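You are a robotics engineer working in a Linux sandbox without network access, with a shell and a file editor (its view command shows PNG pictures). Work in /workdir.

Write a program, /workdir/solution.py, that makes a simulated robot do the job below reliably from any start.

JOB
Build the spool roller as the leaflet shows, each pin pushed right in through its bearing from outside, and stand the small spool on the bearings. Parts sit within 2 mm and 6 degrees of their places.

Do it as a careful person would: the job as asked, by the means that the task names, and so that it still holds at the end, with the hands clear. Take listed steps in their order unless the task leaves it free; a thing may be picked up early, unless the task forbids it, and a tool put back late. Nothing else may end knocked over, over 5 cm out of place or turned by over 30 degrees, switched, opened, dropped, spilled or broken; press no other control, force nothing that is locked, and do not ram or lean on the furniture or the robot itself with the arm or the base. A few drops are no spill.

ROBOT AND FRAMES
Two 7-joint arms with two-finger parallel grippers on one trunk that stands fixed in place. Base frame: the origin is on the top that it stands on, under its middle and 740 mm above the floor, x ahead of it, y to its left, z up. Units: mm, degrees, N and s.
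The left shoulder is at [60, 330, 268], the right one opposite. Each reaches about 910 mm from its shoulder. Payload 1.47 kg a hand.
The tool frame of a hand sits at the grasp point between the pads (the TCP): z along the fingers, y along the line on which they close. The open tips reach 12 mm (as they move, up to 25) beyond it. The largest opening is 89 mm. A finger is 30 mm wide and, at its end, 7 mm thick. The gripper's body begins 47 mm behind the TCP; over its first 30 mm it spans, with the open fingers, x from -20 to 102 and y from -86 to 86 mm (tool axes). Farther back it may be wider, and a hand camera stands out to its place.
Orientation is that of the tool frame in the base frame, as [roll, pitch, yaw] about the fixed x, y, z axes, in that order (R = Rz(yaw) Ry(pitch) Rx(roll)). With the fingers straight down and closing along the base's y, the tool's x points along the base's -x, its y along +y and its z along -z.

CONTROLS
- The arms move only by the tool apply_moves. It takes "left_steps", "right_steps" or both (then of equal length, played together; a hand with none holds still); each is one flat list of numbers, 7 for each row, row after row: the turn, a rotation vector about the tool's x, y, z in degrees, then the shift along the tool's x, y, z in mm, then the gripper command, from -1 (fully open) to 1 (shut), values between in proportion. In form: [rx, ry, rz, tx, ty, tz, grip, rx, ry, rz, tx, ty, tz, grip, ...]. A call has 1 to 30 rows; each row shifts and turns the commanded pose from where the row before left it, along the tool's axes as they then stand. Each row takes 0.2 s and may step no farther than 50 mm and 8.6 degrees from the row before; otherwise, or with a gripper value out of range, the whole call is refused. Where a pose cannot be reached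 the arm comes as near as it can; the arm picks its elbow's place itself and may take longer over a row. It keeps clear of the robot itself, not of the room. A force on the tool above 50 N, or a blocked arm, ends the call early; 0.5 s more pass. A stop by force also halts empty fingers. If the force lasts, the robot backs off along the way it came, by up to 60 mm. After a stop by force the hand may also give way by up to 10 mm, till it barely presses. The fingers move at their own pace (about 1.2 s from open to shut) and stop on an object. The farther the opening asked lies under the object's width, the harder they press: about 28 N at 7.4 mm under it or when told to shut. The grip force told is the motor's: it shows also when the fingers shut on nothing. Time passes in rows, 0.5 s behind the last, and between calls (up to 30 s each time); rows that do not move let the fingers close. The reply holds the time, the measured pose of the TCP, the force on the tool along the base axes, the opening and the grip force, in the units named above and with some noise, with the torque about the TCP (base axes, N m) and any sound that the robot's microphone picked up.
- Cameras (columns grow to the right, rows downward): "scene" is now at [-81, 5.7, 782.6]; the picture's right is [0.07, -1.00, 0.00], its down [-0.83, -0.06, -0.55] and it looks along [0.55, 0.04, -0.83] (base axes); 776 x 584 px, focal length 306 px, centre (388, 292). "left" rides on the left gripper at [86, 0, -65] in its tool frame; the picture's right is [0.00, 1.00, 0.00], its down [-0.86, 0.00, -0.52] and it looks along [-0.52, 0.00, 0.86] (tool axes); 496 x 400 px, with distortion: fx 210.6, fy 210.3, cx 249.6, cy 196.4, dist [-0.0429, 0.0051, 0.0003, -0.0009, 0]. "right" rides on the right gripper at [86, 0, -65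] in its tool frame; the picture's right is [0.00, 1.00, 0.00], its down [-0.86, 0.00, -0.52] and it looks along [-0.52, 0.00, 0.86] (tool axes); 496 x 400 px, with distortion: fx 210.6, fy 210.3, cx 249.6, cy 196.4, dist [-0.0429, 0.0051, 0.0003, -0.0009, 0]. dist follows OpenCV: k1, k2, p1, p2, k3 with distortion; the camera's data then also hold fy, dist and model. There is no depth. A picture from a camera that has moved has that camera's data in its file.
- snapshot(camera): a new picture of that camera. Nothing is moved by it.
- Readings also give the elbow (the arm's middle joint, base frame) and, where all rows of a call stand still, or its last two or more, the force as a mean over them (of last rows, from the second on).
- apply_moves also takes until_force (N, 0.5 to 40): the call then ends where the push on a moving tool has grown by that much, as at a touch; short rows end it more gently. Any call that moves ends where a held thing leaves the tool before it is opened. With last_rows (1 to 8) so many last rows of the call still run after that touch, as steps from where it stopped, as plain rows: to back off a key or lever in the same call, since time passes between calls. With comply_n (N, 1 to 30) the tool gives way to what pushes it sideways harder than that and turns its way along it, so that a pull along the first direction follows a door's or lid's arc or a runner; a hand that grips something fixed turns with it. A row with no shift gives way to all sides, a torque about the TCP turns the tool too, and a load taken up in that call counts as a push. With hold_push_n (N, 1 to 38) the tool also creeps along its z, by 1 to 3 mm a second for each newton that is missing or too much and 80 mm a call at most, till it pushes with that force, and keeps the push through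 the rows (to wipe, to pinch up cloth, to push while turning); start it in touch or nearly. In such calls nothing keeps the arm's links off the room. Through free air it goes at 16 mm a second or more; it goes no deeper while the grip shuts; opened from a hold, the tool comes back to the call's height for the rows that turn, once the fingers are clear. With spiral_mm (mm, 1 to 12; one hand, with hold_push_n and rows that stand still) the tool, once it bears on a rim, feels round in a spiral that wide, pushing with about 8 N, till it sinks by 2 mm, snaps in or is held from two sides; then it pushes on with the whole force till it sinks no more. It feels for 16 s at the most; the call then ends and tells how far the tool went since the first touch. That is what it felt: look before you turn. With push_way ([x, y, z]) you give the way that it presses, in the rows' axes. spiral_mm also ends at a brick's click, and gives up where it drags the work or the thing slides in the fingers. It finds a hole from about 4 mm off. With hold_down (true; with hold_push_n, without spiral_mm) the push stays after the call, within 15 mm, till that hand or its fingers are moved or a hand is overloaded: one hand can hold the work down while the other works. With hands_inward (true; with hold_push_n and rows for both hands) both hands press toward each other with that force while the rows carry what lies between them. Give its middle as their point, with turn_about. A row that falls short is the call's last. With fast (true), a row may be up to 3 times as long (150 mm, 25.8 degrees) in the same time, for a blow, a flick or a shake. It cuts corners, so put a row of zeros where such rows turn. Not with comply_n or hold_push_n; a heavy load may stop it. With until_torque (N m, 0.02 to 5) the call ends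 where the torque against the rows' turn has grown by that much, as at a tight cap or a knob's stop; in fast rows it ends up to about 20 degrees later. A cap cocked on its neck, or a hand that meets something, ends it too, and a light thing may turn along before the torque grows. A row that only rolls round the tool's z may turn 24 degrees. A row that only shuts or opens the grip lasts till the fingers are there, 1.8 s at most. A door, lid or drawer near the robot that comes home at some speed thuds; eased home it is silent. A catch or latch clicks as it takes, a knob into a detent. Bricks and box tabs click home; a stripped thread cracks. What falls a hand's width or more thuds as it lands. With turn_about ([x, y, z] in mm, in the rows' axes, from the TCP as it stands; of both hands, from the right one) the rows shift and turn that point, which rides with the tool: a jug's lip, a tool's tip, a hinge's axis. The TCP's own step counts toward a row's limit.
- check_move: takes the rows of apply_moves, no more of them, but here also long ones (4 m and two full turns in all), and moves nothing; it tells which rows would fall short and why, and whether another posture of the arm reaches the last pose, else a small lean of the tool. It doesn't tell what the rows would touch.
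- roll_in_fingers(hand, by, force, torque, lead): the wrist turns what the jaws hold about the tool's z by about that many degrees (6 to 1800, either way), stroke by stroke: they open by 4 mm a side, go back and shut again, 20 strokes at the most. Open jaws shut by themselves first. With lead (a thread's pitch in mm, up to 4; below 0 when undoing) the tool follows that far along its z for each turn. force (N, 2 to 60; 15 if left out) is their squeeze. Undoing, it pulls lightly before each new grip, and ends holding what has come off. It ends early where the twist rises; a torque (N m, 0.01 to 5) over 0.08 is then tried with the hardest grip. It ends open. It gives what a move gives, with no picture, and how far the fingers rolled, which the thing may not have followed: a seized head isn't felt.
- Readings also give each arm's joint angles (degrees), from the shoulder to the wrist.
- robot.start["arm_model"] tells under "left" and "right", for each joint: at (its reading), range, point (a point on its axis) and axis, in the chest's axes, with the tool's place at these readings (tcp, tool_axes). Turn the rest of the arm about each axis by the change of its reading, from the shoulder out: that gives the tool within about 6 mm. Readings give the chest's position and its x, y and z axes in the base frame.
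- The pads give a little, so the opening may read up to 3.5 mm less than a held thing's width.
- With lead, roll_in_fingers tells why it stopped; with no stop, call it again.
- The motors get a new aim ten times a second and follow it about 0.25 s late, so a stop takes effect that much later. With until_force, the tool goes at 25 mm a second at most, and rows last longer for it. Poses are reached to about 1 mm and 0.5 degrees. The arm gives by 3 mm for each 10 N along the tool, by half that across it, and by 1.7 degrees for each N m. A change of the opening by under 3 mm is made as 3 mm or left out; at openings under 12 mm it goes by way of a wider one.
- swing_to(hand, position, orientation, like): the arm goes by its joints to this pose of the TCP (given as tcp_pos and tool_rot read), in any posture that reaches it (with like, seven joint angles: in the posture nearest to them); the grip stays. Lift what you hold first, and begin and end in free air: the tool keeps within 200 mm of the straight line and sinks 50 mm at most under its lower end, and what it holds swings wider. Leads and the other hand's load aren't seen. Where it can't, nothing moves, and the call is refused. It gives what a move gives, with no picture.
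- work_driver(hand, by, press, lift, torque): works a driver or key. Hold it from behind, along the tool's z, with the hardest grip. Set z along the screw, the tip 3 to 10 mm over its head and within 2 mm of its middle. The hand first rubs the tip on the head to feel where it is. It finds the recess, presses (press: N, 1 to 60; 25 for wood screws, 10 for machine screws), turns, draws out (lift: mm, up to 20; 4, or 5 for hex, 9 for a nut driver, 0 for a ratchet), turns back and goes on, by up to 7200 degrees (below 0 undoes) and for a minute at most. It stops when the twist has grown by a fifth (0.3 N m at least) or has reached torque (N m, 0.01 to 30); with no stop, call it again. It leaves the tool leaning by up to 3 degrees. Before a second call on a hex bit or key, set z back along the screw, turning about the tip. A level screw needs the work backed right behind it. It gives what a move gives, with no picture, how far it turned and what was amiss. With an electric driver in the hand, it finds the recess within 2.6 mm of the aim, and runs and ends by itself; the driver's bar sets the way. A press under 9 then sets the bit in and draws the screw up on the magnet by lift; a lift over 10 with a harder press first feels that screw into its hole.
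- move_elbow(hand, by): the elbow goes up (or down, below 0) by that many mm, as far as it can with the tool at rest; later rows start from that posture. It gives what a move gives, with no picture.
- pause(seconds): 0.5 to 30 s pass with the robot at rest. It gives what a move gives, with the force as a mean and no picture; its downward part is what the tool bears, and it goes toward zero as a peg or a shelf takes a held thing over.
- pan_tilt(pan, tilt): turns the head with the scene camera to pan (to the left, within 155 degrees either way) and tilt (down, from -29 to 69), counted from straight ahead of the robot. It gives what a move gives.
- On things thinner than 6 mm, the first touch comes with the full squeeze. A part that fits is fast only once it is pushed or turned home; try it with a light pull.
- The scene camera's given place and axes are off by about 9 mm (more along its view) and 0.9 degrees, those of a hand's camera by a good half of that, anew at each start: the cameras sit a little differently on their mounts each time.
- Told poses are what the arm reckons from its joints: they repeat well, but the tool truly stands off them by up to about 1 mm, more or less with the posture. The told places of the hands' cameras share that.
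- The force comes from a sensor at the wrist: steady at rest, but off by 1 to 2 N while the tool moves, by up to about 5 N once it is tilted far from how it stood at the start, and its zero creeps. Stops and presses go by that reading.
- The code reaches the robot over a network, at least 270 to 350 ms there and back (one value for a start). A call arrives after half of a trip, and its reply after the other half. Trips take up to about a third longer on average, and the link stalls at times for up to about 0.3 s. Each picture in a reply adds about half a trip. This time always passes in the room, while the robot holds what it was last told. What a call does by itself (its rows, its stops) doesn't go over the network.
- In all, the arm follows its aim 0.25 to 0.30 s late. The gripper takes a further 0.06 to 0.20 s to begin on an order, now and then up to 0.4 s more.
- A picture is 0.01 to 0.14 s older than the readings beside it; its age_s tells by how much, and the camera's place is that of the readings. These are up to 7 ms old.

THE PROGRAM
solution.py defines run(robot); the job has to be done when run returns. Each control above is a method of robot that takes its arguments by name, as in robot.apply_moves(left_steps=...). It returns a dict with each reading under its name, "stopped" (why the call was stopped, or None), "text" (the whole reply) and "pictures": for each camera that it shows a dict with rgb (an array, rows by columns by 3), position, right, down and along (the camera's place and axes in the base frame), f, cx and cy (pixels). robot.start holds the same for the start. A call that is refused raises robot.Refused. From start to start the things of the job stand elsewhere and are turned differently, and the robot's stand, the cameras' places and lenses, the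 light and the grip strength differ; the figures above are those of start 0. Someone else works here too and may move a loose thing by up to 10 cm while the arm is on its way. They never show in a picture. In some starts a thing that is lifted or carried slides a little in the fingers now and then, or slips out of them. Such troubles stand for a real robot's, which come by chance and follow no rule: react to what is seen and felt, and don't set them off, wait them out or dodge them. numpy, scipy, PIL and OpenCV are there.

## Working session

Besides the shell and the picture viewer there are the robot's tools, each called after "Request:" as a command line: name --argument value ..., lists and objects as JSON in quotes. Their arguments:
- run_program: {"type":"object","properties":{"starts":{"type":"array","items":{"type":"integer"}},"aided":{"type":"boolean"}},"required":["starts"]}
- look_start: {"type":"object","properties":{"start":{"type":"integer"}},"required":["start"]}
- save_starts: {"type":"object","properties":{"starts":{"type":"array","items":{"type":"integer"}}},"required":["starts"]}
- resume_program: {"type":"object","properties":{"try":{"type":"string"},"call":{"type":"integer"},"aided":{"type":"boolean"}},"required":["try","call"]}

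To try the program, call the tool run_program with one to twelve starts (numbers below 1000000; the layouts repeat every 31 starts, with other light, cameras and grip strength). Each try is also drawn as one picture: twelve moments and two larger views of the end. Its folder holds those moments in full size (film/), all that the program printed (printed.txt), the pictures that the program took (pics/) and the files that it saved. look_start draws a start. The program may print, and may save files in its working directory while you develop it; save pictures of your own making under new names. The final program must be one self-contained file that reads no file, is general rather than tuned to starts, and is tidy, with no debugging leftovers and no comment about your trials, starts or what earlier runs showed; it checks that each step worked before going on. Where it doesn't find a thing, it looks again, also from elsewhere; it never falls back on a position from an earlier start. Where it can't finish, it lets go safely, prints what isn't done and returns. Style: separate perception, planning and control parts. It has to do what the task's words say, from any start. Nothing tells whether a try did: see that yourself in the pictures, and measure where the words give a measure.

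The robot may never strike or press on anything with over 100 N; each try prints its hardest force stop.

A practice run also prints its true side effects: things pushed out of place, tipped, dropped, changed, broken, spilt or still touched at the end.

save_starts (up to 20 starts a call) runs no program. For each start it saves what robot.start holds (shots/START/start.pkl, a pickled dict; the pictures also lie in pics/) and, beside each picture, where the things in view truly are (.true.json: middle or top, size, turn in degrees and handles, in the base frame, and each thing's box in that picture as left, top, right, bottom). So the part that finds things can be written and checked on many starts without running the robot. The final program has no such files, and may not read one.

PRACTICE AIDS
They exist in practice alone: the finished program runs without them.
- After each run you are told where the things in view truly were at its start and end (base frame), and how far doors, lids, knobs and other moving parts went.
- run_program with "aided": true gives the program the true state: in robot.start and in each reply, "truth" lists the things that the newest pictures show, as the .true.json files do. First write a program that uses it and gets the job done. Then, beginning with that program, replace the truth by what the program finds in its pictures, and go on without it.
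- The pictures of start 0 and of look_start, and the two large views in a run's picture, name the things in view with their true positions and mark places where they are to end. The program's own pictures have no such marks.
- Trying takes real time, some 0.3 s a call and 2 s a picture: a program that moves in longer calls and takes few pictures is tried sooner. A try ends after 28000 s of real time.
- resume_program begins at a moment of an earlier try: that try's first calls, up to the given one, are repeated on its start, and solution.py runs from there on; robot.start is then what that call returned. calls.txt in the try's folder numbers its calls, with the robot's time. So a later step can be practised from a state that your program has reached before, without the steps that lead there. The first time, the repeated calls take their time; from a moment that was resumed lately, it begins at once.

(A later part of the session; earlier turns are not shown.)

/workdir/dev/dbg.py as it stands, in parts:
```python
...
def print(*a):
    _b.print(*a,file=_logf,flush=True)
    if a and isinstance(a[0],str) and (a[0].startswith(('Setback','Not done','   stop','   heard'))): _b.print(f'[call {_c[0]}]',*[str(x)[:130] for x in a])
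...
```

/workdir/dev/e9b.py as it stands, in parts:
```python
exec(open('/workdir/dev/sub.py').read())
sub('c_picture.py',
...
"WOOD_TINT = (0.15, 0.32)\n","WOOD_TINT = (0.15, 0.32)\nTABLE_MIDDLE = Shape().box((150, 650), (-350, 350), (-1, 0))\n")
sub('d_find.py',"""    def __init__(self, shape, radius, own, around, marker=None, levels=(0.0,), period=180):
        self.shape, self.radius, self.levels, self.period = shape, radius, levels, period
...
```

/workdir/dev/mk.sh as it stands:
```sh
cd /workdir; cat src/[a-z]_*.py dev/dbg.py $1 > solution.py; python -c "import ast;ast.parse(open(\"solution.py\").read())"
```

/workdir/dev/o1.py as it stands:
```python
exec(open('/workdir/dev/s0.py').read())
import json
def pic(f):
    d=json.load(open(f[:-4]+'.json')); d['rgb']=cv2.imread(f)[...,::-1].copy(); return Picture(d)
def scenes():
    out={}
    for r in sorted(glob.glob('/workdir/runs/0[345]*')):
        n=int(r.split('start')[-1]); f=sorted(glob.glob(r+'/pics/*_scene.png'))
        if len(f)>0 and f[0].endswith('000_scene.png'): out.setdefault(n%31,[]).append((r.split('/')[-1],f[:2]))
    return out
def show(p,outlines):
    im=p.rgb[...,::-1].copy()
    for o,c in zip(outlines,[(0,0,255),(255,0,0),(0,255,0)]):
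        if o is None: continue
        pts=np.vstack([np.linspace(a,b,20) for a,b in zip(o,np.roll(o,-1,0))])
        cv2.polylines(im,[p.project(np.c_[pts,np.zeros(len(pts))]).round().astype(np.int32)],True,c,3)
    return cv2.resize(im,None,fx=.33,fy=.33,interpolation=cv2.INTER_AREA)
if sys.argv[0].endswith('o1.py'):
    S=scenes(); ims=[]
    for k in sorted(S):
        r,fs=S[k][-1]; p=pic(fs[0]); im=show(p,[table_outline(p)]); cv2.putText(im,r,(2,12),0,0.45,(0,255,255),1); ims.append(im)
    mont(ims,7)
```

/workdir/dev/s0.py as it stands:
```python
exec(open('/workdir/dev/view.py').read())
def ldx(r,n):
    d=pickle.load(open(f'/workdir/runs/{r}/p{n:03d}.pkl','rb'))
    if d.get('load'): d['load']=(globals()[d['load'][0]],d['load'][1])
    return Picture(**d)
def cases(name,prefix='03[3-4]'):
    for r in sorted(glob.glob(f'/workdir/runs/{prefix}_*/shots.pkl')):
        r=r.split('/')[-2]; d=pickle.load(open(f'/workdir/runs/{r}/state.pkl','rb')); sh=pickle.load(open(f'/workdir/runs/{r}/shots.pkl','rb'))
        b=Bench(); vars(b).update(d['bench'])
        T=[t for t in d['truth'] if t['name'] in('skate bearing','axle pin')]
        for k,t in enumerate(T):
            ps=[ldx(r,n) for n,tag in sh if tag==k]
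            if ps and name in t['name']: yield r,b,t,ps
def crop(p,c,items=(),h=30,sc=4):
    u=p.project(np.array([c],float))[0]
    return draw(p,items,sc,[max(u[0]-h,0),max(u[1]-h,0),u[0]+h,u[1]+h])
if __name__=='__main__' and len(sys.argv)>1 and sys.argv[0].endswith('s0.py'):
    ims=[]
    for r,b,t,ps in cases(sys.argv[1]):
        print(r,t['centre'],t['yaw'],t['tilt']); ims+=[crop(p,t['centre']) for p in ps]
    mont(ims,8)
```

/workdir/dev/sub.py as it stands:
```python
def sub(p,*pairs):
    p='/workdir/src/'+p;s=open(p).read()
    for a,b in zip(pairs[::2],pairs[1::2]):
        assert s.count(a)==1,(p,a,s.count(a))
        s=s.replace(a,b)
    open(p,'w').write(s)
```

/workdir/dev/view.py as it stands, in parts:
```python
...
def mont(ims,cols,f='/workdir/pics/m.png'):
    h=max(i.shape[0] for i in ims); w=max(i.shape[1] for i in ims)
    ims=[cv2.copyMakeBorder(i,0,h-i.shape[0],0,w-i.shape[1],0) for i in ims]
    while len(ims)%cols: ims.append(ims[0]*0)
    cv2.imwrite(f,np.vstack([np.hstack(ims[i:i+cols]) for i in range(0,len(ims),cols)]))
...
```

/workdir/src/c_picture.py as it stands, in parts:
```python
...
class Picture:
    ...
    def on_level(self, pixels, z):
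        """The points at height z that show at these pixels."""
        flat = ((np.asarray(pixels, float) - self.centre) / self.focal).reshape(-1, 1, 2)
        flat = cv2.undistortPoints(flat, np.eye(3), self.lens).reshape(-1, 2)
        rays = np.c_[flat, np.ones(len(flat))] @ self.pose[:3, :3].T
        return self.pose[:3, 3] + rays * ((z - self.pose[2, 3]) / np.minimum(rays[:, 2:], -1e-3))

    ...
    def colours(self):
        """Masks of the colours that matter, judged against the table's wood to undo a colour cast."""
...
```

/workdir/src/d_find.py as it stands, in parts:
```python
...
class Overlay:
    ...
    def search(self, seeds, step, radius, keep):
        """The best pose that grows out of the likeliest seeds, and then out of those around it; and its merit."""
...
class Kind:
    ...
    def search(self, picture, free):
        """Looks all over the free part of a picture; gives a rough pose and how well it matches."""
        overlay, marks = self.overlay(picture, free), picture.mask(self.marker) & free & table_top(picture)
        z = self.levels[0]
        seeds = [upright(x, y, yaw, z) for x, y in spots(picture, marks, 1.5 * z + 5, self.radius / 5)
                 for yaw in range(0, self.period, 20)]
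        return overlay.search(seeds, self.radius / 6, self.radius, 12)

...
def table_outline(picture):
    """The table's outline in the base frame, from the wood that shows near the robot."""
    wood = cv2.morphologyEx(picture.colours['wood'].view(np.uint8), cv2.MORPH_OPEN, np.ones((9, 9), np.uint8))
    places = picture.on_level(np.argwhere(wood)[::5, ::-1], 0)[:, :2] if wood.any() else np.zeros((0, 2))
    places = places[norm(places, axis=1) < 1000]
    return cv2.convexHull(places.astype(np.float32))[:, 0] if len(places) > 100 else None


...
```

View /workdir/pics/m.png

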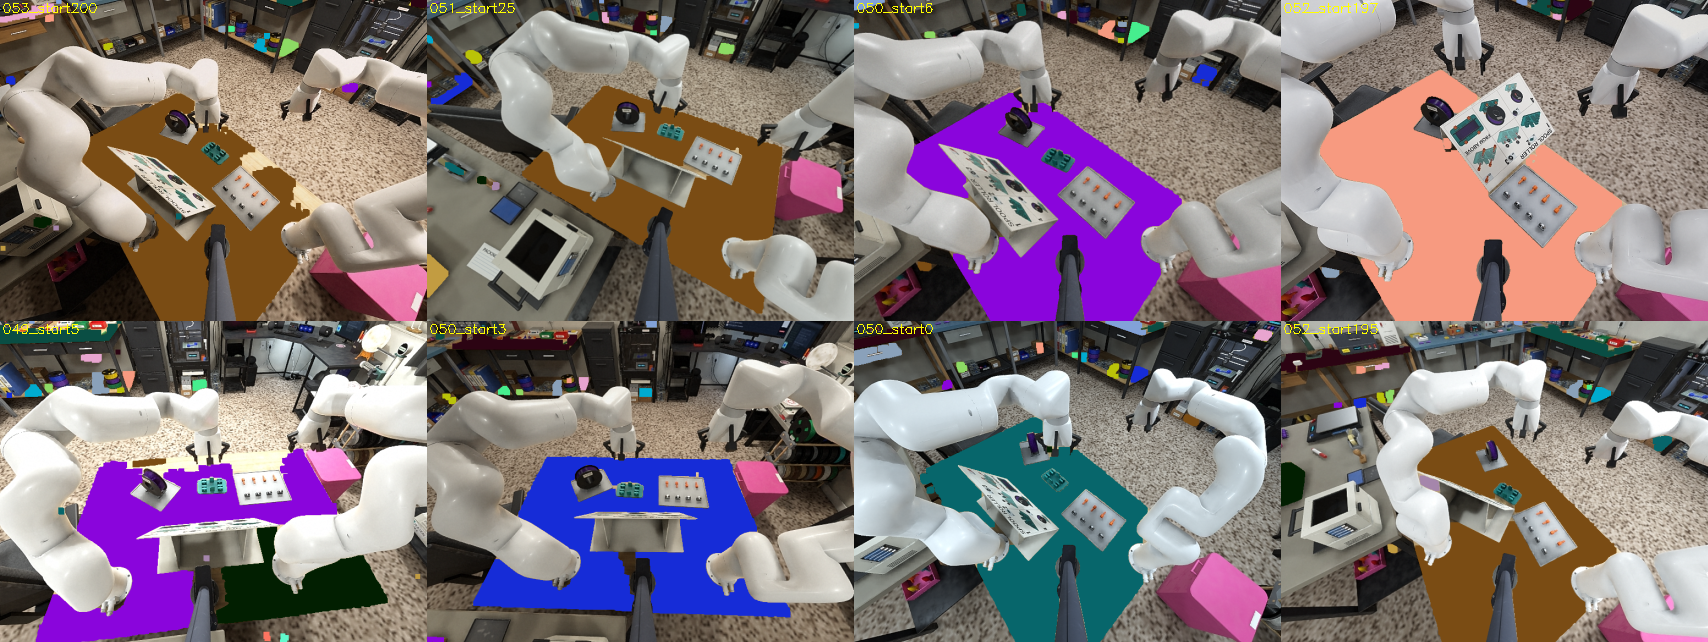

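```bash
cd /workdir; python - <<'EOF'
exec(open('/workdir/dev/sub.py').read())
sub('d_find.py','''    """The table's outline in the base frame, from the wood that shows near the robot."""
    wood = cv2.morphologyEx(picture.colours['wood'].view(np.uint8), cv2.MORPH_OPEN, np.ones((9, 9), np.uint8))
    places = picture.on_level(np.argwhere(wood)[::5, ::-1], 0)[:, :2] if wood.any() else np.zeros((0, 2))
    places = places[norm(places, axis=1) < 1000]
    return cv2.convexHull(places.astype(np.float32))[:, 0] if len(places) > 100 else None
''','''    """The table's outline in the base frame, from the large patches of wood that show near the robot."""
    wood = cv2.morphologyEx(picture.colours['wood'].view(np.uint8), cv2.MORPH_OPEN, np.ones((9, 9), np.uint8))
    if not wood.any():
        return None
    pixels = np.argwhere(wood)[::5]
    places = picture.on_level(pixels[:, ::-1], 0)[:, :2]
    patches = cv2.connectedComponents(wood)[1][tuple(pixels.T)]
    near = norm(places, axis=1) < 1000
    sizes = np.bincount(patches, near)
    places = places[near & (sizes[patches] > 0.1 * sizes.max())]
    return cv2.convexHull(places.astype(np.float32))[:, 0] if len(places) > 100 else None
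''')
EOF
sh dev/mk.sh; python dev/o1.py
```

```text
(no output)
```

View /workdir/pics/m.png

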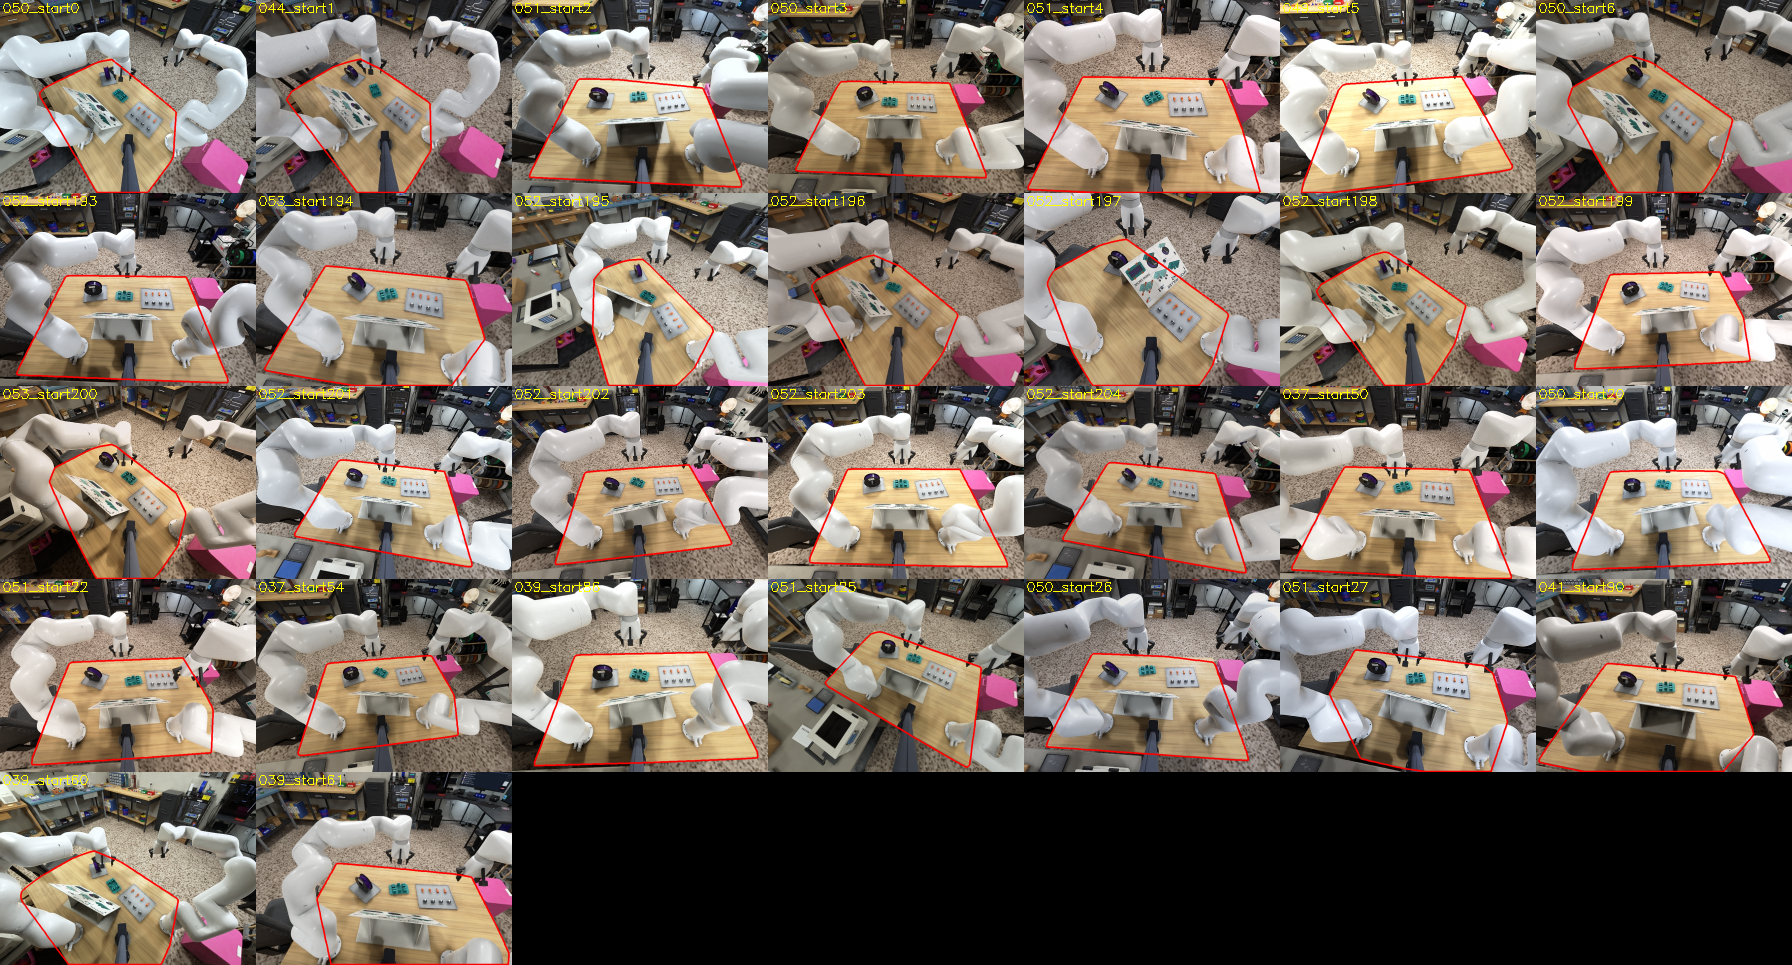

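```bash
cd /workdir; sed -n 232,400p src/d_find.py; sed -n 108,135p src/c_picture.py
```

```text
def seal_marks(picture):
    """Narrow dark lines."""
    return cv2.morphologyEx(picture.brightness, cv2.MORPH_BLACKHAT, np.ones((7, 7))) * ~picture.mask('teal orange')


class SmallPart:
    """How a pin or a bearing is told in any attitude.

    Its state is x, y, z and the azimuth and elevation of its axis; axis turns the x axis onto that one."""

    def __init__(self, name, shape, axis, marks, likeness, least_fit):
        self.name, self.shape, self.axis = name, shape, axis
        self.marks, self.likeness, self.least_fit = marks, likeness, least_fit

    def pose(self, state):
        x, y, z, azimuth, elevation = state
        return upright(x, y, azimuth, z) @ turn('y', -elevation) @ self.axis

    def rate(self, pictures, states, shunned):
        azimuth, elevation = np.radians(states[:, 3:].T)
        axes = np.c_[np.cos(elevation) * np.cos(azimuth), np.cos(elevation) * np.sin(azimuth), np.sin(elevation)]
        scores = np.mean([self.likeness(picture, states[:, :3], axes) for picture in pictures], 0)
        for pose in shunned:
            scores[norm(states[:, :3] - pose[:3, 3], axis=1) < 7] = 0
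        return scores

    def search(self, pictures, middle, spread, count, shunned=()):
        """The likeliest state around a given one, away from some poses; and how like the part it looks."""
        random, spread = np.random.default_rng(0), np.array(spread, float)
        states = middle + spread * random.uniform(-1, 1, (count, 5))
        for scale in 1, 0.7, 0.5, 0.3, 0.2, 0.1:
            scores = self.rate(pictures, states, shunned)
            best = states[np.argsort(-scores)[:round(2 + 50 * scale)]]
            steps = scale * np.minimum(spread, (2.5, 2.5, 3, 20, 20)) * random.normal(size=(15, len(best), 5))
            states = np.vstack([best, *np.clip(best + steps, middle - 1.3 * spread, middle + 1.3 * spread)])
        x, y, z, azimuth, elevation = best[0]
        if abs(elevation) > 90:
            azimuth, elevation = azimuth + 180, wrap(180 - elevation)
        return np.array([x, y, z, azimuth, elevation]), float(scores.max())

    def refine(self, pictures, state, spread, screens=()):
        """The state nearby that lays the part's edges on those of the pictures, and the share that fits."""
        sightings = [Sighting(picture, self.shape, lambda v, view=inv(picture.pose): view @ self.pose(state + v),
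                              picture.screens() + list(screens), 0.7) for picture in pictures]
        return state + fit_edges(sightings, spread, (3, 2, 1.5)), np.mean([s.support for s in sightings])

    def suspects(self, picture, free, shunned):
        """Where a wide picture may show such a part, as (likeness, place) pairs."""
        for pose in shunned:
            free = free & ~cv2.dilate(picture.silhouette(self.shape, pose).view(np.uint8), np.ones((7, 7))).view(bool)
        marks = cv2.GaussianBlur(self.marks(picture) * free, (0, 0), 4)
        peaks = np.argwhere((marks == cv2.dilate(marks, np.ones((15, 15)))) & (marks > 0.12))[:, ::-1]
        places = picture.on_level(peaks, 13) if len(peaks) else np.zeros((0, 3))
        return [(self.search([picture], np.r_[place, 0, 0], (10, 10, 8, 180, 90), 3000, shunned)[1], place)
                for place in places if norm(place - picture.pose[:3, 3]) < 330]

    def measure(self, pictures, place, bench):
        """The state of the stray part near a place, from pictures taken round it; or None."""
        fits = []
        for elevation in -70, -35, 0, 35, 70:
            rough, likeness = self.search(pictures, np.r_[place[:2], 21, 0, elevation], (14, 14, 15, 180, 20), 8000,
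                                          bench.placed(self))
            fits.append((*self.refine(pictures, rough, (1.5, 1.5, 1.5, 4, 4), [(BASE, bench.base)]), likeness))
        state, support, likeness = max(fits, key=lambda fit: fit[1] + fit[2])
        LOG('stray', likeness, support, state)
        if likeness + support < self.least_fit or bench.in_fork(self, self.pose(state)):
            return None
        state[4] = next((level for level, within in ((0, 4), (90, 10), (-90, 10)) if abs(state[4] - level) < within),
                        state[4])
        floor, *_, top = bench.floor_at(state[:3])
        if abs(state[4]) == 90:
            state[3] = heading(floor)
        gap = self.shape.lowest(self.pose(state)) - top
        state[2] -= gap if gap < 1.5 else 0
        return state


BEARINGS = SmallPart('bearing', BEARING, turn('z', -90), seal_marks, bearing_likeness, 0.95)
PINS = SmallPart('pin', PIN, np.eye(4), lambda picture: picture.orangeness, pin_likeness, 1.25)


def pocketed_bearing(picture, pose):
    """The pose of a pocket's bearing where its black seal shows; or None."""
    light, face = picture.smooth.mean(2), np.sign((inv(pose) @ picture.pose)[1, 3]) * BEARING_WIDTH / 2
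    seal = ring(arc(0, 0, 7.8, 15, 165, 11), 1, face)
    shifts = np.array(list(itertools.product(range(-3, 4), range(-5, 6), [0])))
    dark = picture.sample(light, picture.project(moved(pose, seal + shifts[:, None]))).mean(1).min()
    floor = ring(circle(0, 0, 27, 16), 2, TRAY_FLOOR - BEARING_REST_Z)
    share = dark / np.median(picture.sample(light, picture.project(moved(pose, floor[None]))))
    LOG('pocket', share)
    return pose if share < 0.44 else None


def measure_pocketed_bearing(picture, rough):
    """A bearing's exact pose across its pocket, seen along the row; or None."""
    fits = [fit_pose(picture, POCKETED_BEARING, rough @ shift(y=y), (1, 2, 0, 0, 0, 1), (3, 2, 1.5), spacing=0.7)
            for y in np.arange(-4.5, 5, 1.5)]
    pose, support = max(fits, key=lambda fit: fit[1])
    LOG('bearing', support, inv(rough) @ pose)
    return rough @ shift(y=(inv(rough) @ pose)[1, 3]) if support > 0.5 else None


def racked_pin(picture, rough):
    """The pose of the pin that lies on its rest; or None."""
    state, likeness = PINS.search([picture], np.r_[rough[:3, 3], heading(rough), 0], (5, 5, 0, 6, 0), 500)
    state, support = PINS.refine([picture], state, (2, 2, 0, 3, 0))
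    LOG('racked pin', likeness, support, inv(rough) @ PINS.pose(state))
    return PINS.pose(state) if likeness > 0.6 and support > 0.5 else None


def measure_held_pin(picture, held):
    """The pin's pose in the tool frame, anew where its two ends show that it has slid."""
    pose = picture.tool @ held
    head, tip = picture.project(moved(pose, [(-HEAD_LENGTH, 0, 0), (SHAFT_LENGTH, 0, 0)]))
    way, steps = unit(tip - head), np.arange(-30, norm(tip - head) + 20, 0.25)
    lines = head + steps[:, None] * way + np.array([-1.5, 0, 1.5])[:, None, None] * way[::-1] * (1, -1)
    profile = picture.sample(picture.smooth, lines).mean(0)
    middle, ends = np.searchsorted(steps, norm(tip - head) / 2), []
    orange = np.log((profile[:, 0] + 8) / (profile[:, 1] + 8)) > 0.36
    orange[middle:] |= profile[middle:, 0] > 150    # the shaft may glare; only the fork lies behind it
    slope = norm(np.roll(profile, 2, 0) - np.roll(profile, -2, 0), axis=1)
    for side in (-1, 1):
        run = int(np.argmin(orange[middle::side]))
        near_end = np.clip(middle + side * np.arange(run - 24, run + 8), 0, len(steps) - 1)
        ends.append(steps[near_end[slope[near_end].argmax()]])
    slides = np.array([shift(z=z) for z in np.arange(-10, 10, 0.25)])[:, None] @ [
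        turn('y', pitch) for pitch in np.arange(-25, 25, 0.5)]
    slides = slides.reshape(-1, 4, 4)
    tried = pose @ slides
    spans = (picture.project(np.vstack(PIN.corners) @ tried[:, :3, :3].swapaxes(1, 2) + tried[:, None, :3, 3])
             - head) @ way
    misfit = norm(np.c_[spans.min(1), spans.max(1)] - ends, axis=1)
    slide = slides[misfit.argmin()]
    LOG('held pin', misfit.min(), slide, moved(slide, (SHAFT_LENGTH, 0, 0))[2])
    slid = abs(moved(slide, (SHAFT_LENGTH, 0, 0))[2]) > 2.2 or norm(rotation_vector(slide)) > 4
    return held @ slide if slid and orange[middle] and misfit.min() < 2 else held


def measure_spool(picture, guess, held):
    """The pose of the spool near a guess, in the fingers or free of them; or None."""
    spread = (3, 0.5, 3, 1, 0, 1) if held else (3, 3, 3, 3, 0, 3)
    fits = [fit_pose(picture, SPOOL, shift(z=-slide) @ guess, spread, (8, 5, 3, 2, 1.5), picture.screens()[:1], 1.5)
            for slide in (range(0, 45, 7) if held else [0])]
    pose, support = max(fits, key=lambda fit: fit[1])
    LOG('spool fit', held, support, inv(guess) @ pose)
    return pose if support > 0.55 else None


def has_bearing(picture, base, fork):
    """Whether a steel rim shows in a fork's slot, with nothing lying across the cheeks."""
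    def share(names, points):
        pixels = picture.project(moved(base @ bearing_seat(fork), points[None]))
        return picture.sample(picture.mask(names).astype(np.float32), pixels).mean()

    rim = np.vstack([ring(arc(0, 0, BEARING_RADIUS, 60, 120, 9), 1, y) for y in (-1.5, 0, 1.5)])
    cheeks = [ring([(x, y) for x in range(-8, 9, 2)], 2, CHEEK_TOP - AXLE_Z) for y in (-8.5, 8.5)]
    LOG('teal in slot', fork, share('teal black', rim), min(share('teal', top) for top in cheeks))
    return share('teal black', rim) < 0.5 < min(share('teal', top) for top in cheeks)


def pin_in_fork(picture, base, fork):
    """How well a picture bears out a pin in a fork, from 0 to 2, and how far that pin has still to go."""
    seat, free = base @ pin_seat(fork), picture.free_of([(FORK_BLOCK, base)])
    overlay = Overlay(picture, PIN, free & picture.mask('orange'), free & ~picture.mask('washed'))
    rough = max(range(int(SHAFT_LENGTH)), key=lambda standout: overlay.match(seat @ shift(-standout)))
    fits = [fit_pose(picture, PIN, seat @ shift(-standout), (1, 0.3, 0.3, 8, 1, 1), (2, 1.5, 1.5),
                     picture.screens() + [(BASE, base)], 0.7) for standout in {rough, 0, 2, 4, 6}]
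    @cached_property
    def brightness(self):
        return np.log(cv2.GaussianBlur(self.rgb.max(2).astype(np.float32), (0, 0), 0.4) + 15)

    @cached_property
    def orangeness(self):
        return cv2.GaussianBlur(self.colours['orange'].astype(np.float32), (0, 0), 0.8)

    def mask(self, names):
        return np.any([self.colours[name] for name in names.split()], 0)

    def find_edges(self, pixels, normals, reach):
        """Along each normal, the offset to the likeliest edge, and that edge's strength."""
        offsets = np.arange(-reach - 1, reach + 1.01, 0.5)
        lines = pixels[:, None] + offsets[None, :, None] * normals[:, None]
        along = normals[:, None, ::-1] * (-1, 1)
        profile = sum(self.sample(self.smooth, lines + k * along, cv2.INTER_CUBIC) for k in (-1, 0, 1)) / 3
        slope, offsets = norm(profile[:, 2:] - profile[:, :-2], axis=2), offsets[1:-1]
        peak = (slope[:, 1:-1] >= slope[:, 2:]) & (slope[:, 1:-1] > slope[:, :-2])
        merit = peak * np.sqrt(slope[:, 1:-1]) * np.exp(-(offsets[1:-1] / reach) ** 2)
        rows, best = np.arange(len(pixels)), merit.argmax(1) + 1
        before, top, after = slope[rows, best - 1], slope[rows, best], slope[rows, best + 1]
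        fine = 0.25 * (before - after) / np.minimum(before - 2 * top + after, -1e-6)
        return offsets[best] + fine, top * (merit.max(1) > 0)


class Sighting:
    """A shape in a picture; place gives its pose in the camera's frame from the fitted values."""
```

```bash
cd /workdir; for s in 195 203; do echo == $s; cat runs/052_start$s/printed.txt; ls runs/052_start$s/pics | head -100 | tr '\n' ' '; done; ls runs | tail -30 | tr '\n' ' '
```

```text
== 195
Setback: the pin is not where it was.
000_left.json 000_left.png 000_right.json 000_right.png 000_scene.json 000_scene.png 007_scene.json 007_scene.png 011_left.json 011_left.png 015_left.json 015_left.png 020_right.json 020_right.png 025_right.json 025_right.png 029_right.json 029_right.png 035_right.json 035_right.png 053_right.json 053_right.png 057_right.json 057_right.png 065_right.json 065_right.png 075_right.json 075_right.png 079_right.json 079_right.png 089_right.json 089_right.png 093_right.json 093_right.png 100_right.json 100_right.png 110_right.json 110_right.png 113_right.json 113_right.png 124_right.json 124_right.png 127_right.json 127_right.png 134_right.json 134_right.png 144_right.json 144_right.png 147_right.json 147_right.png 157_right.json 157_right.png 161_right.json 161_right.png 169_left.json 169_left.png 178_left.json 178_left.png 181_left.json 181_left.png 193_right.json 193_right.png 196_right.json 196_right.png 203_right.json 203_right.png 211_right.json 211_right.png 220_right.json 220_right.png 248_right.json 248_right.png 251_right.json 251_right.png 257_right.json 257_right.png 266_right.json 266_right.png 273_right.json 273_right.png 299_right.json 299_right.png 303_right.json 303_right.png 311_left.json 311_left.png 320_left.json 320_left.png 327_left.json 327_left.png 352_right.json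 352_right.png 355_right.json 355_right.png 363_left.json 363_left.png 370_right.json 370_right.png 373_right.json 373_right.png == 203
Setback: the pin is not where it was.
000_left.json 000_left.png 000_right.json 000_right.png 000_scene.json 000_scene.png 007_scene.json 007_scene.png 011_left.json 011_left.png 015_left.json 015_left.png 020_right.json 020_right.png 024_right.json 024_right.png 028_right.json 028_right.png 032_right.json 032_right.png 038_right.json 038_right.png 056_right.json 056_right.png 059_right.json 059_right.png 068_right.json 068_right.png 078_right.json 078_right.png 081_right.json 081_right.png 092_right.json 092_right.png 096_right.json 096_right.png 103_right.json 103_right.png 113_right.json 113_right.png 116_right.json 116_right.png 126_right.json 126_right.png 130_right.json 130_right.png 137_right.json 137_right.png 146_right.json 146_right.png 149_right.json 149_right.png 159_right.json 159_right.png 163_right.json 163_right.png 168_right.json 168_right.png 177_right.json 177_right.png 181_right.json 181_right.png 190_right.json 190_right.png 194_right.json 194_right.png 201_right.json 201_right.png 209_right.json 209_right.png 219_right.json 219_right.png 254_right.json 254_right.png 258_right.json 258_right.png 264_right.json 264_right.png 273_right.json 273_right.png 281_right.json 281_right.png 312_right.json 312_right.png 315_right.json 315_right.png 321_left.json 321_left.png 328_right.json 328_right.png 331_right.json 331_right.png 335_right.json 335_right.png 340_right.json 340_right.png 345_right.json 345_right.png 350_right.json 350_right.png 050_start0 050_start13 050_start2 050_start20 050_start26 050_start3 050_start6 050_start7 051_start14 051_start16 051_start17 051_start2 051_start22 051_start25 051_start27 051_start4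 052_start193 052_start194 052_start195 052_start196 052_start197 052_start198 052_start199 052_start200 052_start201 052_start202 052_start203 052_start204 053_start194 053_start200 
```

```bash
cd /workdir; python - <<'EOF'
exec(open('/workdir/dev/s0.py').read())
fs=['runs/052_start195/pics/363_left.png','runs/052_start195/pics/311_left.png','runs/052_start203/pics/321_left.png','runs/052_start203/pics/328_right.png','runs/052_start203/pics/335_right.png','runs/052_start203/pics/340_right.png']
mont([cv2.imread(f) for f in fs],3)
EOF
grep -h "racked pin" runs/05[013]*/log.txt | awk '{print $0}' | head -20; grep -h "racked pin" runs/05[013]*/log.txt | wc -l
```

```text
   [p10] racked pin 0.87 0.74 [ 0.35 -0.07  0.    0.    0.   -0.16]
   [p10] racked pin 0.86 0.86 [-0.02 -0.26  0.    0.    0.   -0.09]
   [p10] racked pin 0.87 0.86 [-0.16  0.2   0.    0.    0.   -0.75]
   [p10] racked pin 0.89 0.77 [-0.08  0.15  0.    0.    0.   -0.78]
   [p15] racked pin 0.88 0.70 [ 0.35  0.17  0.    0.    0.   -0.34]
   [p15] racked pin 0.86 0.82 [ 0.06  0.11  0.    0.    0.   -0.59]
   [p15] racked pin 0.87 0.89 [-0.28 -0.14  0.    0.    0.   -0.37]
   [p15] racked pin 0.88 0.78 [-0.33 -0.07  0.    0.    0.   -0.78]
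   [p18] racked pin 0.88 0.78 [ 0.22  0.17  0.    0.    0.   -0.33]
   [p18] racked pin 0.87 0.79 [-0.06  0.2   0.    0.    0.   -0.54]
   [p18] racked pin 0.89 0.89 [-0.31 -0.23  0.    0.    0.   -0.82]
   [p18] racked pin 0.89 0.69 [-0.35 -0.16  0.    0.    0.   -0.83]
   [p23] racked pin 0.89 0.80 [ 0.05  0.19  0.    0.    0.   -0.4 ]
   [p23] racked pin 0.87 0.80 [-0.05  0.21  0.    0.    0.   -0.78]
   [p23] racked pin 0.89 0.85 [-0.15 -0.22  0.    0.    0.   -0.05]
   [p23] racked pin 0.89 0.74 [-0.2  -0.13  0.    0.    0.   -0.7 ]
   [p27] racked pin 0.87 0.74 [ 0.16  0.02  0.    0.    0.   -0.55]
   [p27] racked pin 0.86 0.79 [ 0.06 -0.03  0.    0.    0.   -0.25]
   [p27] racked pin 0.87 0.88 [-0.23 -0.02  0.    0.    0.   -0.41]
   [p27] racked pin 0.87 0.73 [-0.28  0.02  0.    0.    0.   -0.78]
465
```

View /workdir/pics/m.png

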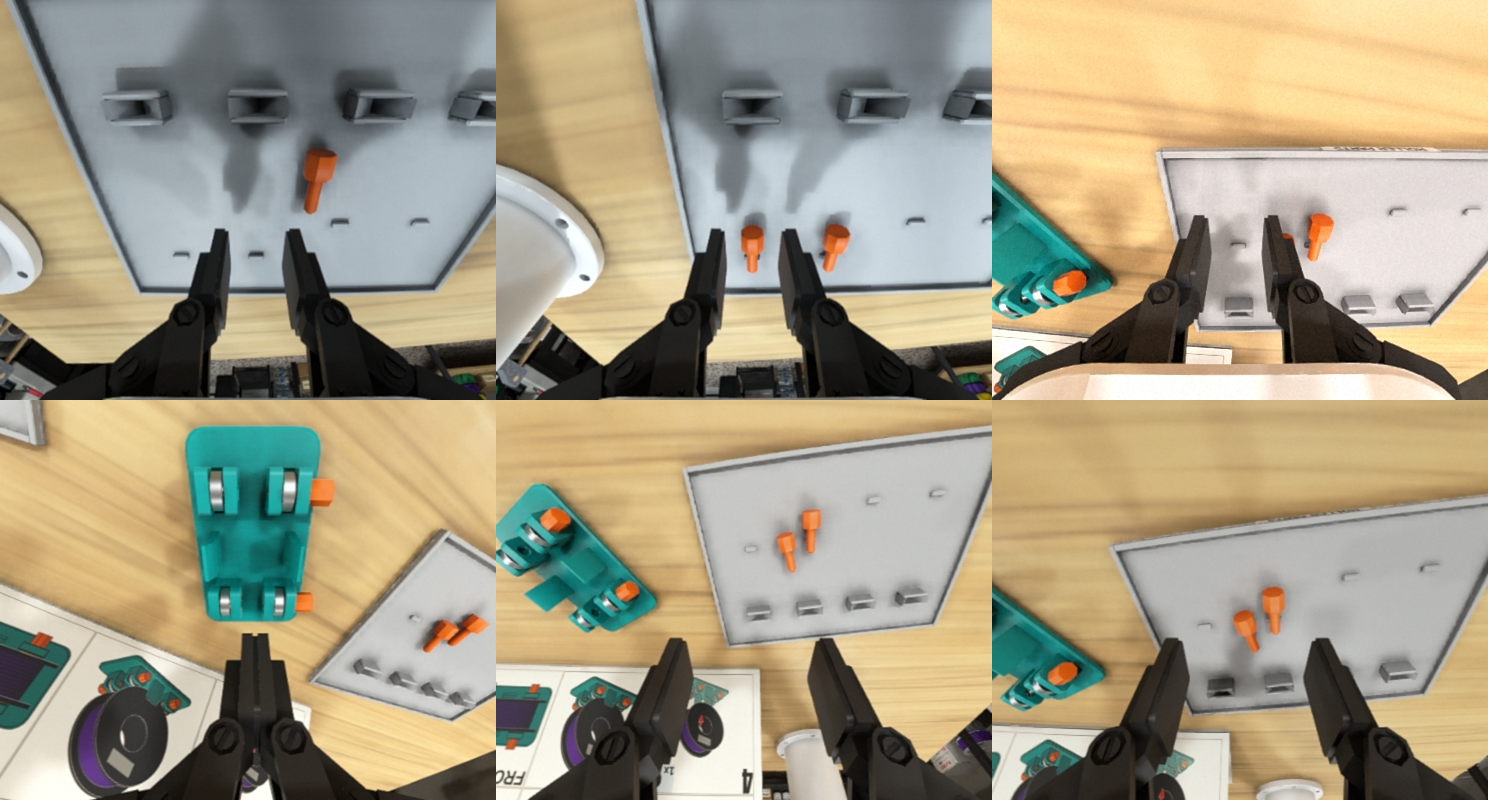

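```bash
cd /workdir; python - <<'EOF'
import glob,re,numpy as np
R=[]
for f in glob.glob('runs/0[45]*/log.txt'):
    for l in open(f):
        m=re.search(r'\[p(\d+)\] racked pin (\S+) (\S+)',l)
        if m: R.append((float(m[2]),float(m[3]),f.split('/')[1],m[1]))
a=np.array([r[:2] for r in R]); print(len(a))
print(np.histogram(a[:,0],np.arange(-0.2,1.01,0.05))[0])
for r in sorted(R):
    if 0.25<r[0]<0.72 or (r[0]>0.6 and r[1]<0.56): print(r)
P=[]
for f in glob.glob('runs/0[45]*/log.txt'):
    for l in open(f):
        m=re.search(r'\[p(\d+)\] pocket (\S+)',l)
        if m: P.append((float(m[2]),f.split('/')[1],m[1]))
print(np.histogram([p[0] for p in P],np.arange(0,1.01,0.04))[0])
print([p for p in sorted(P) if 0.36<p[0]<0.52])
EOF
```

```text
1555
[  0   0   0   0 281   1   2   3   1   0   0   2   0   0   0   0   1   0
   0   2  46 957 135 124]
(0.35, 0.49, '044_start3', '71')
(0.35, 0.53, '044_start3', '97')
(0.64, 0.96, '053_start200', '35')
[  0   0   0   0   4  30 111 173  82  14   2   0  11 208 368 340  80   1
   0   0   0   0   0   0   0]
[(0.37, '041_start41', '10'), (0.37, '041_start41', '15'), (0.37, '041_start43', '11'), (0.37, '044_start5', '15'), (0.37, '044_start5', '29'), (0.37, '051_start14', '15'), (0.38, '041_start43', '16'), (0.38, '044_start5', '15'), (0.4, '041_start43', '11'), (0.41, '041_start43', '11'), (0.49, '041_start38', '37'), (0.5, '041_start38', '25'), (0.5, '041_start38', '42'), (0.51, '041_start34', '51'), (0.51, '041_start44', '31'), (0.51, '043_start0', '40'), (0.51, '043_start0', '50'), (0.51, '044_start1', '34'), (0.51, '044_start1', '34'), (0.51, '044_start10', '71'), (0.51, '044_start8', '30')]
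```

```bash
cd /workdir; python - <<'EOF'
exec(open('/workdir/dev/sub.py').read())
sub('d_find.py','likeness > 0.6 and support > 0.5','likeness > 0.5 and support > 0.5')
EOF
cat dev/mk.sh dev/inj.py dev/inj2.py dev/lim.py; cat dev/sl.sh
```

```text
cd /workdir; cat src/[a-z]_*.py dev/dbg.py $1 > solution.py; python -c "import ast;ast.parse(open(\"solution.py\").read())"

# practice only: lets a carried small part go at a random point of a swing, to exercise the recovery
_inj=dict(rng=None,n=0,most=3,p=0.35)
def _inject():
    old_travel=Pilot.travel; old_swing=Arm.swing
    def let_go(arm,why):
        g=arm.grip
        arm.link.call('apply_moves',**{f'{arm.side}_steps':[0.,0,0,0,0,0,arm.grip_for(arm.opening+7)]})
        arm.link.call('apply_moves',**{f'{arm.side}_steps':[0.,0,0,0,0,0,g]})
        _inj['n']+=1
        print('Setback injected drop',why,'PIN' if arm.load[0] is PIN else 'BEARING',arm.pose[:3,3].round())
        arm.check_load()
    def travel(self,arm,goal,joints):
        _inj['chain']=self.planner.chains[arm.side]; _inj['goal']=goal
        if _inj['rng'] is None and arm.load is not None: _inj['rng']=np.random.default_rng(int(abs(np.sum(self.planner.bench.base[:2,3]))*100)+SEED)
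        _inj['now']=None
        if arm.load is not None and not is_spool(arm.load) and _inj['n']<_inj['most'] and _inj['rng'].random()<_inj['p']:
            _inj['now']=_inj['rng'].choice(['lift','mid','above','low'])
        if _inj['now']=='lift': let_go(arm,'lift')
        r=old_travel(self,arm,goal,joints)
        if _inj['now']=='above' and r: let_go(arm,'above')
        if _inj['now']=='low' and r:
            arm.lift(-20); let_go(arm,'low')
        return r
    def swing(self,goal,joints):
        if _inj.get('now')=='mid' and self.load is not None:
            _inj['now']=None
            q=self.joints+(joints-self.joints)*_inj['rng'].uniform(0.25,0.8)
            T=_inj['chain'].forward(q[None])[0][0]
            old_swing(self,T,q); let_go(self,'mid')
        return old_swing(self,goal,joints)
    Pilot.travel,Arm.swing=travel,swing
SEED=1
_inject()

# practice only: skips the assembly and lets the spool go once during its carry
def _spool_test():
    old_swing=Arm.swing; done=[]
    def swing(self,goal,joints):
        if is_spool(self.load) and not done:
            done.append(1)
            rng=np.random.default_rng(int(abs(goal[0,3])*100))
            q=self.joints+(joints-self.joints)*rng.uniform(0.1,1.0)
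            T=J[0].planner.chains[self.side].forward(q[None])[0][0]
            old_swing(self,T,q)
            way=unit(goal[:3,3]-T[:3,3]+1e-3); self.grip=self.grip_for(60)
            self.link.call('apply_moves',**{f'{self.side}_steps':self.rows(shift(*way*90)@self.aim,4)})
            print('Setback injected spool drop',T[:3,3].round())
            self.set_opening(0); self.check_load()
        return old_swing(self,goal,joints)
    Arm.swing=swing
    def inspect(self):
        if not J:
            self.view_base(self.pilot.alone(self.arms['right']),(0,180)); J.append(self); self.set_base()
        self.built=True
        self.fetch_spool() if not self.holder() else None
        self.stand_spool()
    Job.inspect=inspect
    old_stand=Job.stand_spool
    def stand(self):
        if done:
            if not self.holder(): self.fetch_spool()
            print('Setback none: spool is held again'); self.done=True
        else: old_stand(self)
    Job.stand_spool=stand
    old_m=measure_fallen_spool
    def m(pictures,rough):
        r=old_m(pictures,rough); print('      truth',[(t['centre'],t['yaw'],t['tilt']) for t in (_TR[0] or []) if t['name']=='small spool']); return r
    globals()['measure_fallen_spool']=m
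    old=Job.raise_spool
    def rs(self): print('== raise_spool t',self.link.reply['time_s'],'call',_c[0]); old(self)
    Job.raise_spool=rs
J=[]
_spool_test()

_allow=Job.allow
def _al(self,most,reason):
    return _allow(self,3 if reason=='too much went wrong' else most,reason)
Job.allow=_al
_mv=Arm.move
def _move(self,goal,*a,**k):
    j0,a0=self.joints,self.aim
    try: return _mv(self,goal,*a,**k)
    except Setback as e:
        LOG('FAILED MOVE',self.side,'from',a0,j0,'to',goal,'got',self.pose,self.joints,a,k); print('      ',self.link.reply['text'][:700]); raise
Arm.move=_move
grep -v "route\|KIND\|pocket\|racked\|teal in\|press \|standout\|suspects\|^ \[\|^== inspect\|^== recover\|^== fetch\|^== find\|mount\|closer\|leaflet\| base 0\| tray 0\|\] spool 0... \[\|held pin 0.\(0\|1\|2\). \[[ -]*0. *0. *-\?[01]" runs/$1/log.txt | sed 's/  */ /g; s/stray \([0-9.]* [0-9.]*\).*/stray \1/' | cut -c1-150
```

```bash
cd /workdir; cat src/f_control.py
```

```text
# ======================================================================================
# Control
# ======================================================================================

MOST_GIVE = 1.3    # mm for each N; a hand farther off its aim than this explains has been given a new aim


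class Setback(Exception):
    """A step went wrong in a way that another try may mend."""


class Refusal(Setback):
    """The robot turned a call down; nothing moved."""


class NoWay(Setback):
    """An arm can't get to where it is wanted."""


class Stuck(Exception):
    """The job can't be finished."""


class Link:
    """The robot's controls, and its latest readings."""

    def __init__(self, robot):
        self.robot, self.reply = robot, robot.start

    def call(self, control, **arguments):
        """Works a control; gives why it was stopped, or None."""
        try:
            self.reply = getattr(self.robot, control)(**arguments)
        except self.robot.Refused as refusal:
            raise Refusal(f'{control} was refused: {refusal}') from None
        return self.reply['stopped']

    def snapshot(self, camera):
        self.call('pause', seconds=0.5)
        return self.robot.snapshot(camera=camera)['pictures'][camera]


class Arm:
    """One arm with its gripper and camera; it moves to poses given in the base frame."""

    def __init__(self, link, side):
        self.link, self.side = link, side
        self.aim, self.grip = self.pose, self.grip_for(self.opening)
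        self.mount = None       # the camera's pose in the tool frame, once it has been measured
        self.load = None        # the held thing's shape, and its pose in the tool frame
        self.taken_at = None    # the tool's pose where it last took a thing
        self.makeshift = False  # whether that thing has to be put down and taken anew before it can be fitted

    def reading(self, name):
        return np.array(self.link.reply[f'{self.side}_{name}'], float)

    @property
    def pose(self):
        turned = Rotation.from_euler('xyz', self.reading('tool_rot'), degrees=True)
        return frame(self.reading('tcp_pos'), turned.as_matrix())

    @property
    def joints(self):
        return self.reading('joint angles')

    @property
    def opening(self):
        return float(self.reading('opening'))

    @property
    def lost_load(self):
        return self.load is not None and self.opening < 3

    def check_load(self):
        if self.lost_load:
            raise Setback(f'the {self.side} hand has lost what it held')

    @staticmethod
    def grip_for(opening):
        return float(np.interp(opening, (0, 14.8, 21.9, 44.9, 66.8, 88.7), (1, 0.66, 0.5, 0, -0.5, -1)))

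    def rows(self, goal, count):
        """The flat list of rows that leads straight from the aim to a pose."""
        way, swing = goal[:3, 3] - self.aim[:3, 3], rotation_vector(inv(self.aim) @ goal)
        stations = [shift(*way * share) @ self.aim @ twist(np.r_[0, 0, 0, swing * share])
                    for share in np.linspace(0, 1, count + 1)]
        return [float(value) for a, b in zip(stations, stations[1:])
                for value in (*swing / count, *(inv(a) @ b)[:3, 3], self.grip)]

    def move(self, goal, step=30.0, until_force=None):
        """Goes straight to a pose, a step each row; tells whether it got there without a touch."""
        start, way = self.aim, goal[:3, 3] - self.aim[:3, 3]
        count = int(np.clip(np.ceil(max(norm(way) / step, norm(rotation_vector(inv(start) @ goal)) / 7)), 1, 30))
        options = {} if until_force is None else {'until_force': until_force}
        stopped = self.link.call('apply_moves', **{f'{self.side}_steps': self.rows(goal, count)}, **options)
        self.aim = goal
        if stopped and until_force and 'on the row' in stopped:
            self.aim = shift(*way * ((self.pose - goal)[:3, 3] @ way) / max(way @ way, 1e-9)) @ goal
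        elif stopped or apart(self.pose, goal) > 5 + (until_force or 0):
            self.aim = self.pose
            raise Setback(f'the {self.side} hand did not get there: {stopped or "out of reach"}')
        self.check_load()
        return not stopped

    def steer(self, goal, **options):
        """A move that makes up for how far the tool now stands off its aim."""
        return self.move(goal @ inv(self.pose) @ self.aim, **options)

    def lift(self, height, **options):
        return self.move(shift(z=height) @ self.aim, **options)

    def swing(self, goal, joints):
        """Goes by the joints to a pose, in the posture nearest to the given one."""
        angles = Rotation.from_matrix(goal[:3, :3]).as_euler('xyz', degrees=True)
        stopped = self.link.call('swing_to', hand=self.side, position=goal[:3, 3].tolist(),
                                 orientation=angles.tolist(), like=joints.tolist())
        self.aim = goal
        if stopped or apart(self.pose, goal) > 5:
            self.aim = self.pose
            raise Setback(f'the {self.side} arm did not swing through: {stopped or "out of reach"}')
        self.check_load()

    def set_opening(self, opening):
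        if abs(self.grip_for(opening) - self.grip) > 1e-3:
            self.grip = self.grip_for(opening)
            self.link.call('apply_moves', **{f'{self.side}_steps': self.rows(self.aim, 1)})

    def release(self, opening):
        self.load, self.makeshift = None, False
        self.set_opening(opening)

    def look(self):
        data = self.link.snapshot(self.side)
        return Picture(data, self.pose, self.opening, CAMERA_MOUNT if self.mount is None else self.mount, self.load)


def move_together(goals, count):
    """Moves both arms at once and lets them settle so that the forces read true; tells whether they got there."""
    steps = {}
    for arm, goal in goals.items():
        steps[f'{arm.side}_steps'] = arm.rows(goal, count) + 2 * ([0.0] * 6 + [arm.grip])
        arm.aim = goal
    stopped = arm.link.call('apply_moves', **steps)
    for arm in goals:
        if stopped or apart(arm.pose, arm.aim) > 4 + MOST_GIVE * norm(arm.reading('ft_force')):
            arm.aim = arm.pose
    return not stopped


class Pilot:
    """Takes the arms through free air, in the postures and by the routes that the planner finds."""

    def __init__(self, link, planner):
        self.planner = planner
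        self.arms = {side: Arm(link, side) for side in OWN_SIDE}
        self.parked = set()

    def other(self, arm):
        return self.arms['left' if arm.side == 'right' else 'right']

    def busy_first(self):
        """Both sides, that of an arm at work first."""
        return sorted(('right', 'left'), key=lambda side: self.arms[side] in self.parked)

    def travel(self, arm, goal, joints):
        """Goes to a pose in a given posture; tells whether there was a way."""
        other = self.other(arm)
        route = self.planner.route(arm.side, arm.joints, joints, arm.opening, arm.load,
                                   [self.planner.body(other.side, other.joints[None], other.opening, other.load)])
        LOG('route', arm.side, goal, joints, np.array(route[:2]), 'room', route.room)
        if route.room <= 0:
            return False
        self.parked.discard(arm)
        if route.up:
            arm.lift(route.up)
        try:
            arm.swing(shift(z=route.down) @ goal, route.joints)
        except Refusal:
            return False
        if route.down:
            arm.move(goal)
        return True

    def go(self, arm, paths, opening, among=None):
        """Goes to the start of the path that suits the arm best, the earlier ones preferred; gives its index."""
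        merits, postures = self.planner.rate(arm.side, paths, opening, arm.load, among)
        costs = abs(postures[:, :, 0] - arm.joints)[..., :3].max(2) / 60 + np.arange(len(paths))[:, None] - merits
        choices = sorted(zip(*np.nonzero(merits > -3)), key=lambda choice: costs[choice])[:10]
        for choice in choices:
            costs[choice] -= self.planner.route(arm.side, arm.joints, postures[choice][0], arm.opening, arm.load).room
        for path, elbow in sorted(choices, key=lambda choice: costs[choice]):
            LOG('go', merits[path, elbow], choices.index((path, elbow)))
            self.make_way(self.other(arm), self.planner.body(arm.side, postures[path, elbow], opening, arm.load))
            if self.travel(arm, paths[path][0], postures[path, elbow, 0]):
                return int(path)
        raise NoWay(f'the {arm.side} arm finds no way to where it is needed')

    def make_way(self, arm, body):
        """Parks a parked arm anew where the other one would come too near it."""
        if arm in self.parked and self.planner.room(arm.side, arm.joints, arm.opening, arm.load, body) < 20:
            self.parked.discard(arm)
            self.park(arm, [body])

    def park(self, arm, shunned=()):
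        if arm not in self.parked:
            poses, blocks = self.planner.park_poses(arm.side, shunned)
            self.go(arm, [[pose] for pose in poses], FULL_OPENING, blocks)
            self.parked.add(arm)

    def calibrate(self, arm):
        """Measures where a hand's camera sits, from views of its fingers against different parts of the table."""
        self.alone(arm).set_opening(FULL_OPENING)
        pictures, views = [], [[pose] for pose in self.planner.finger_views(arm.side)]
        while arm.mount is None:
            if not views:
                raise Setback(f'the {arm.side} camera does not show the fingers well')
            del views[self.go(arm, views, FULL_OPENING)]
            pictures.append(arm.look())
            arm.mount = camera_mount(pictures)

    def alone(self, arm):
        """Gets the other arm out of this one's way."""
        self.park(self.other(arm))
        return arm
```

```bash
cd /workdir; sh dev/mk.sh
```

```text
(no output)
```

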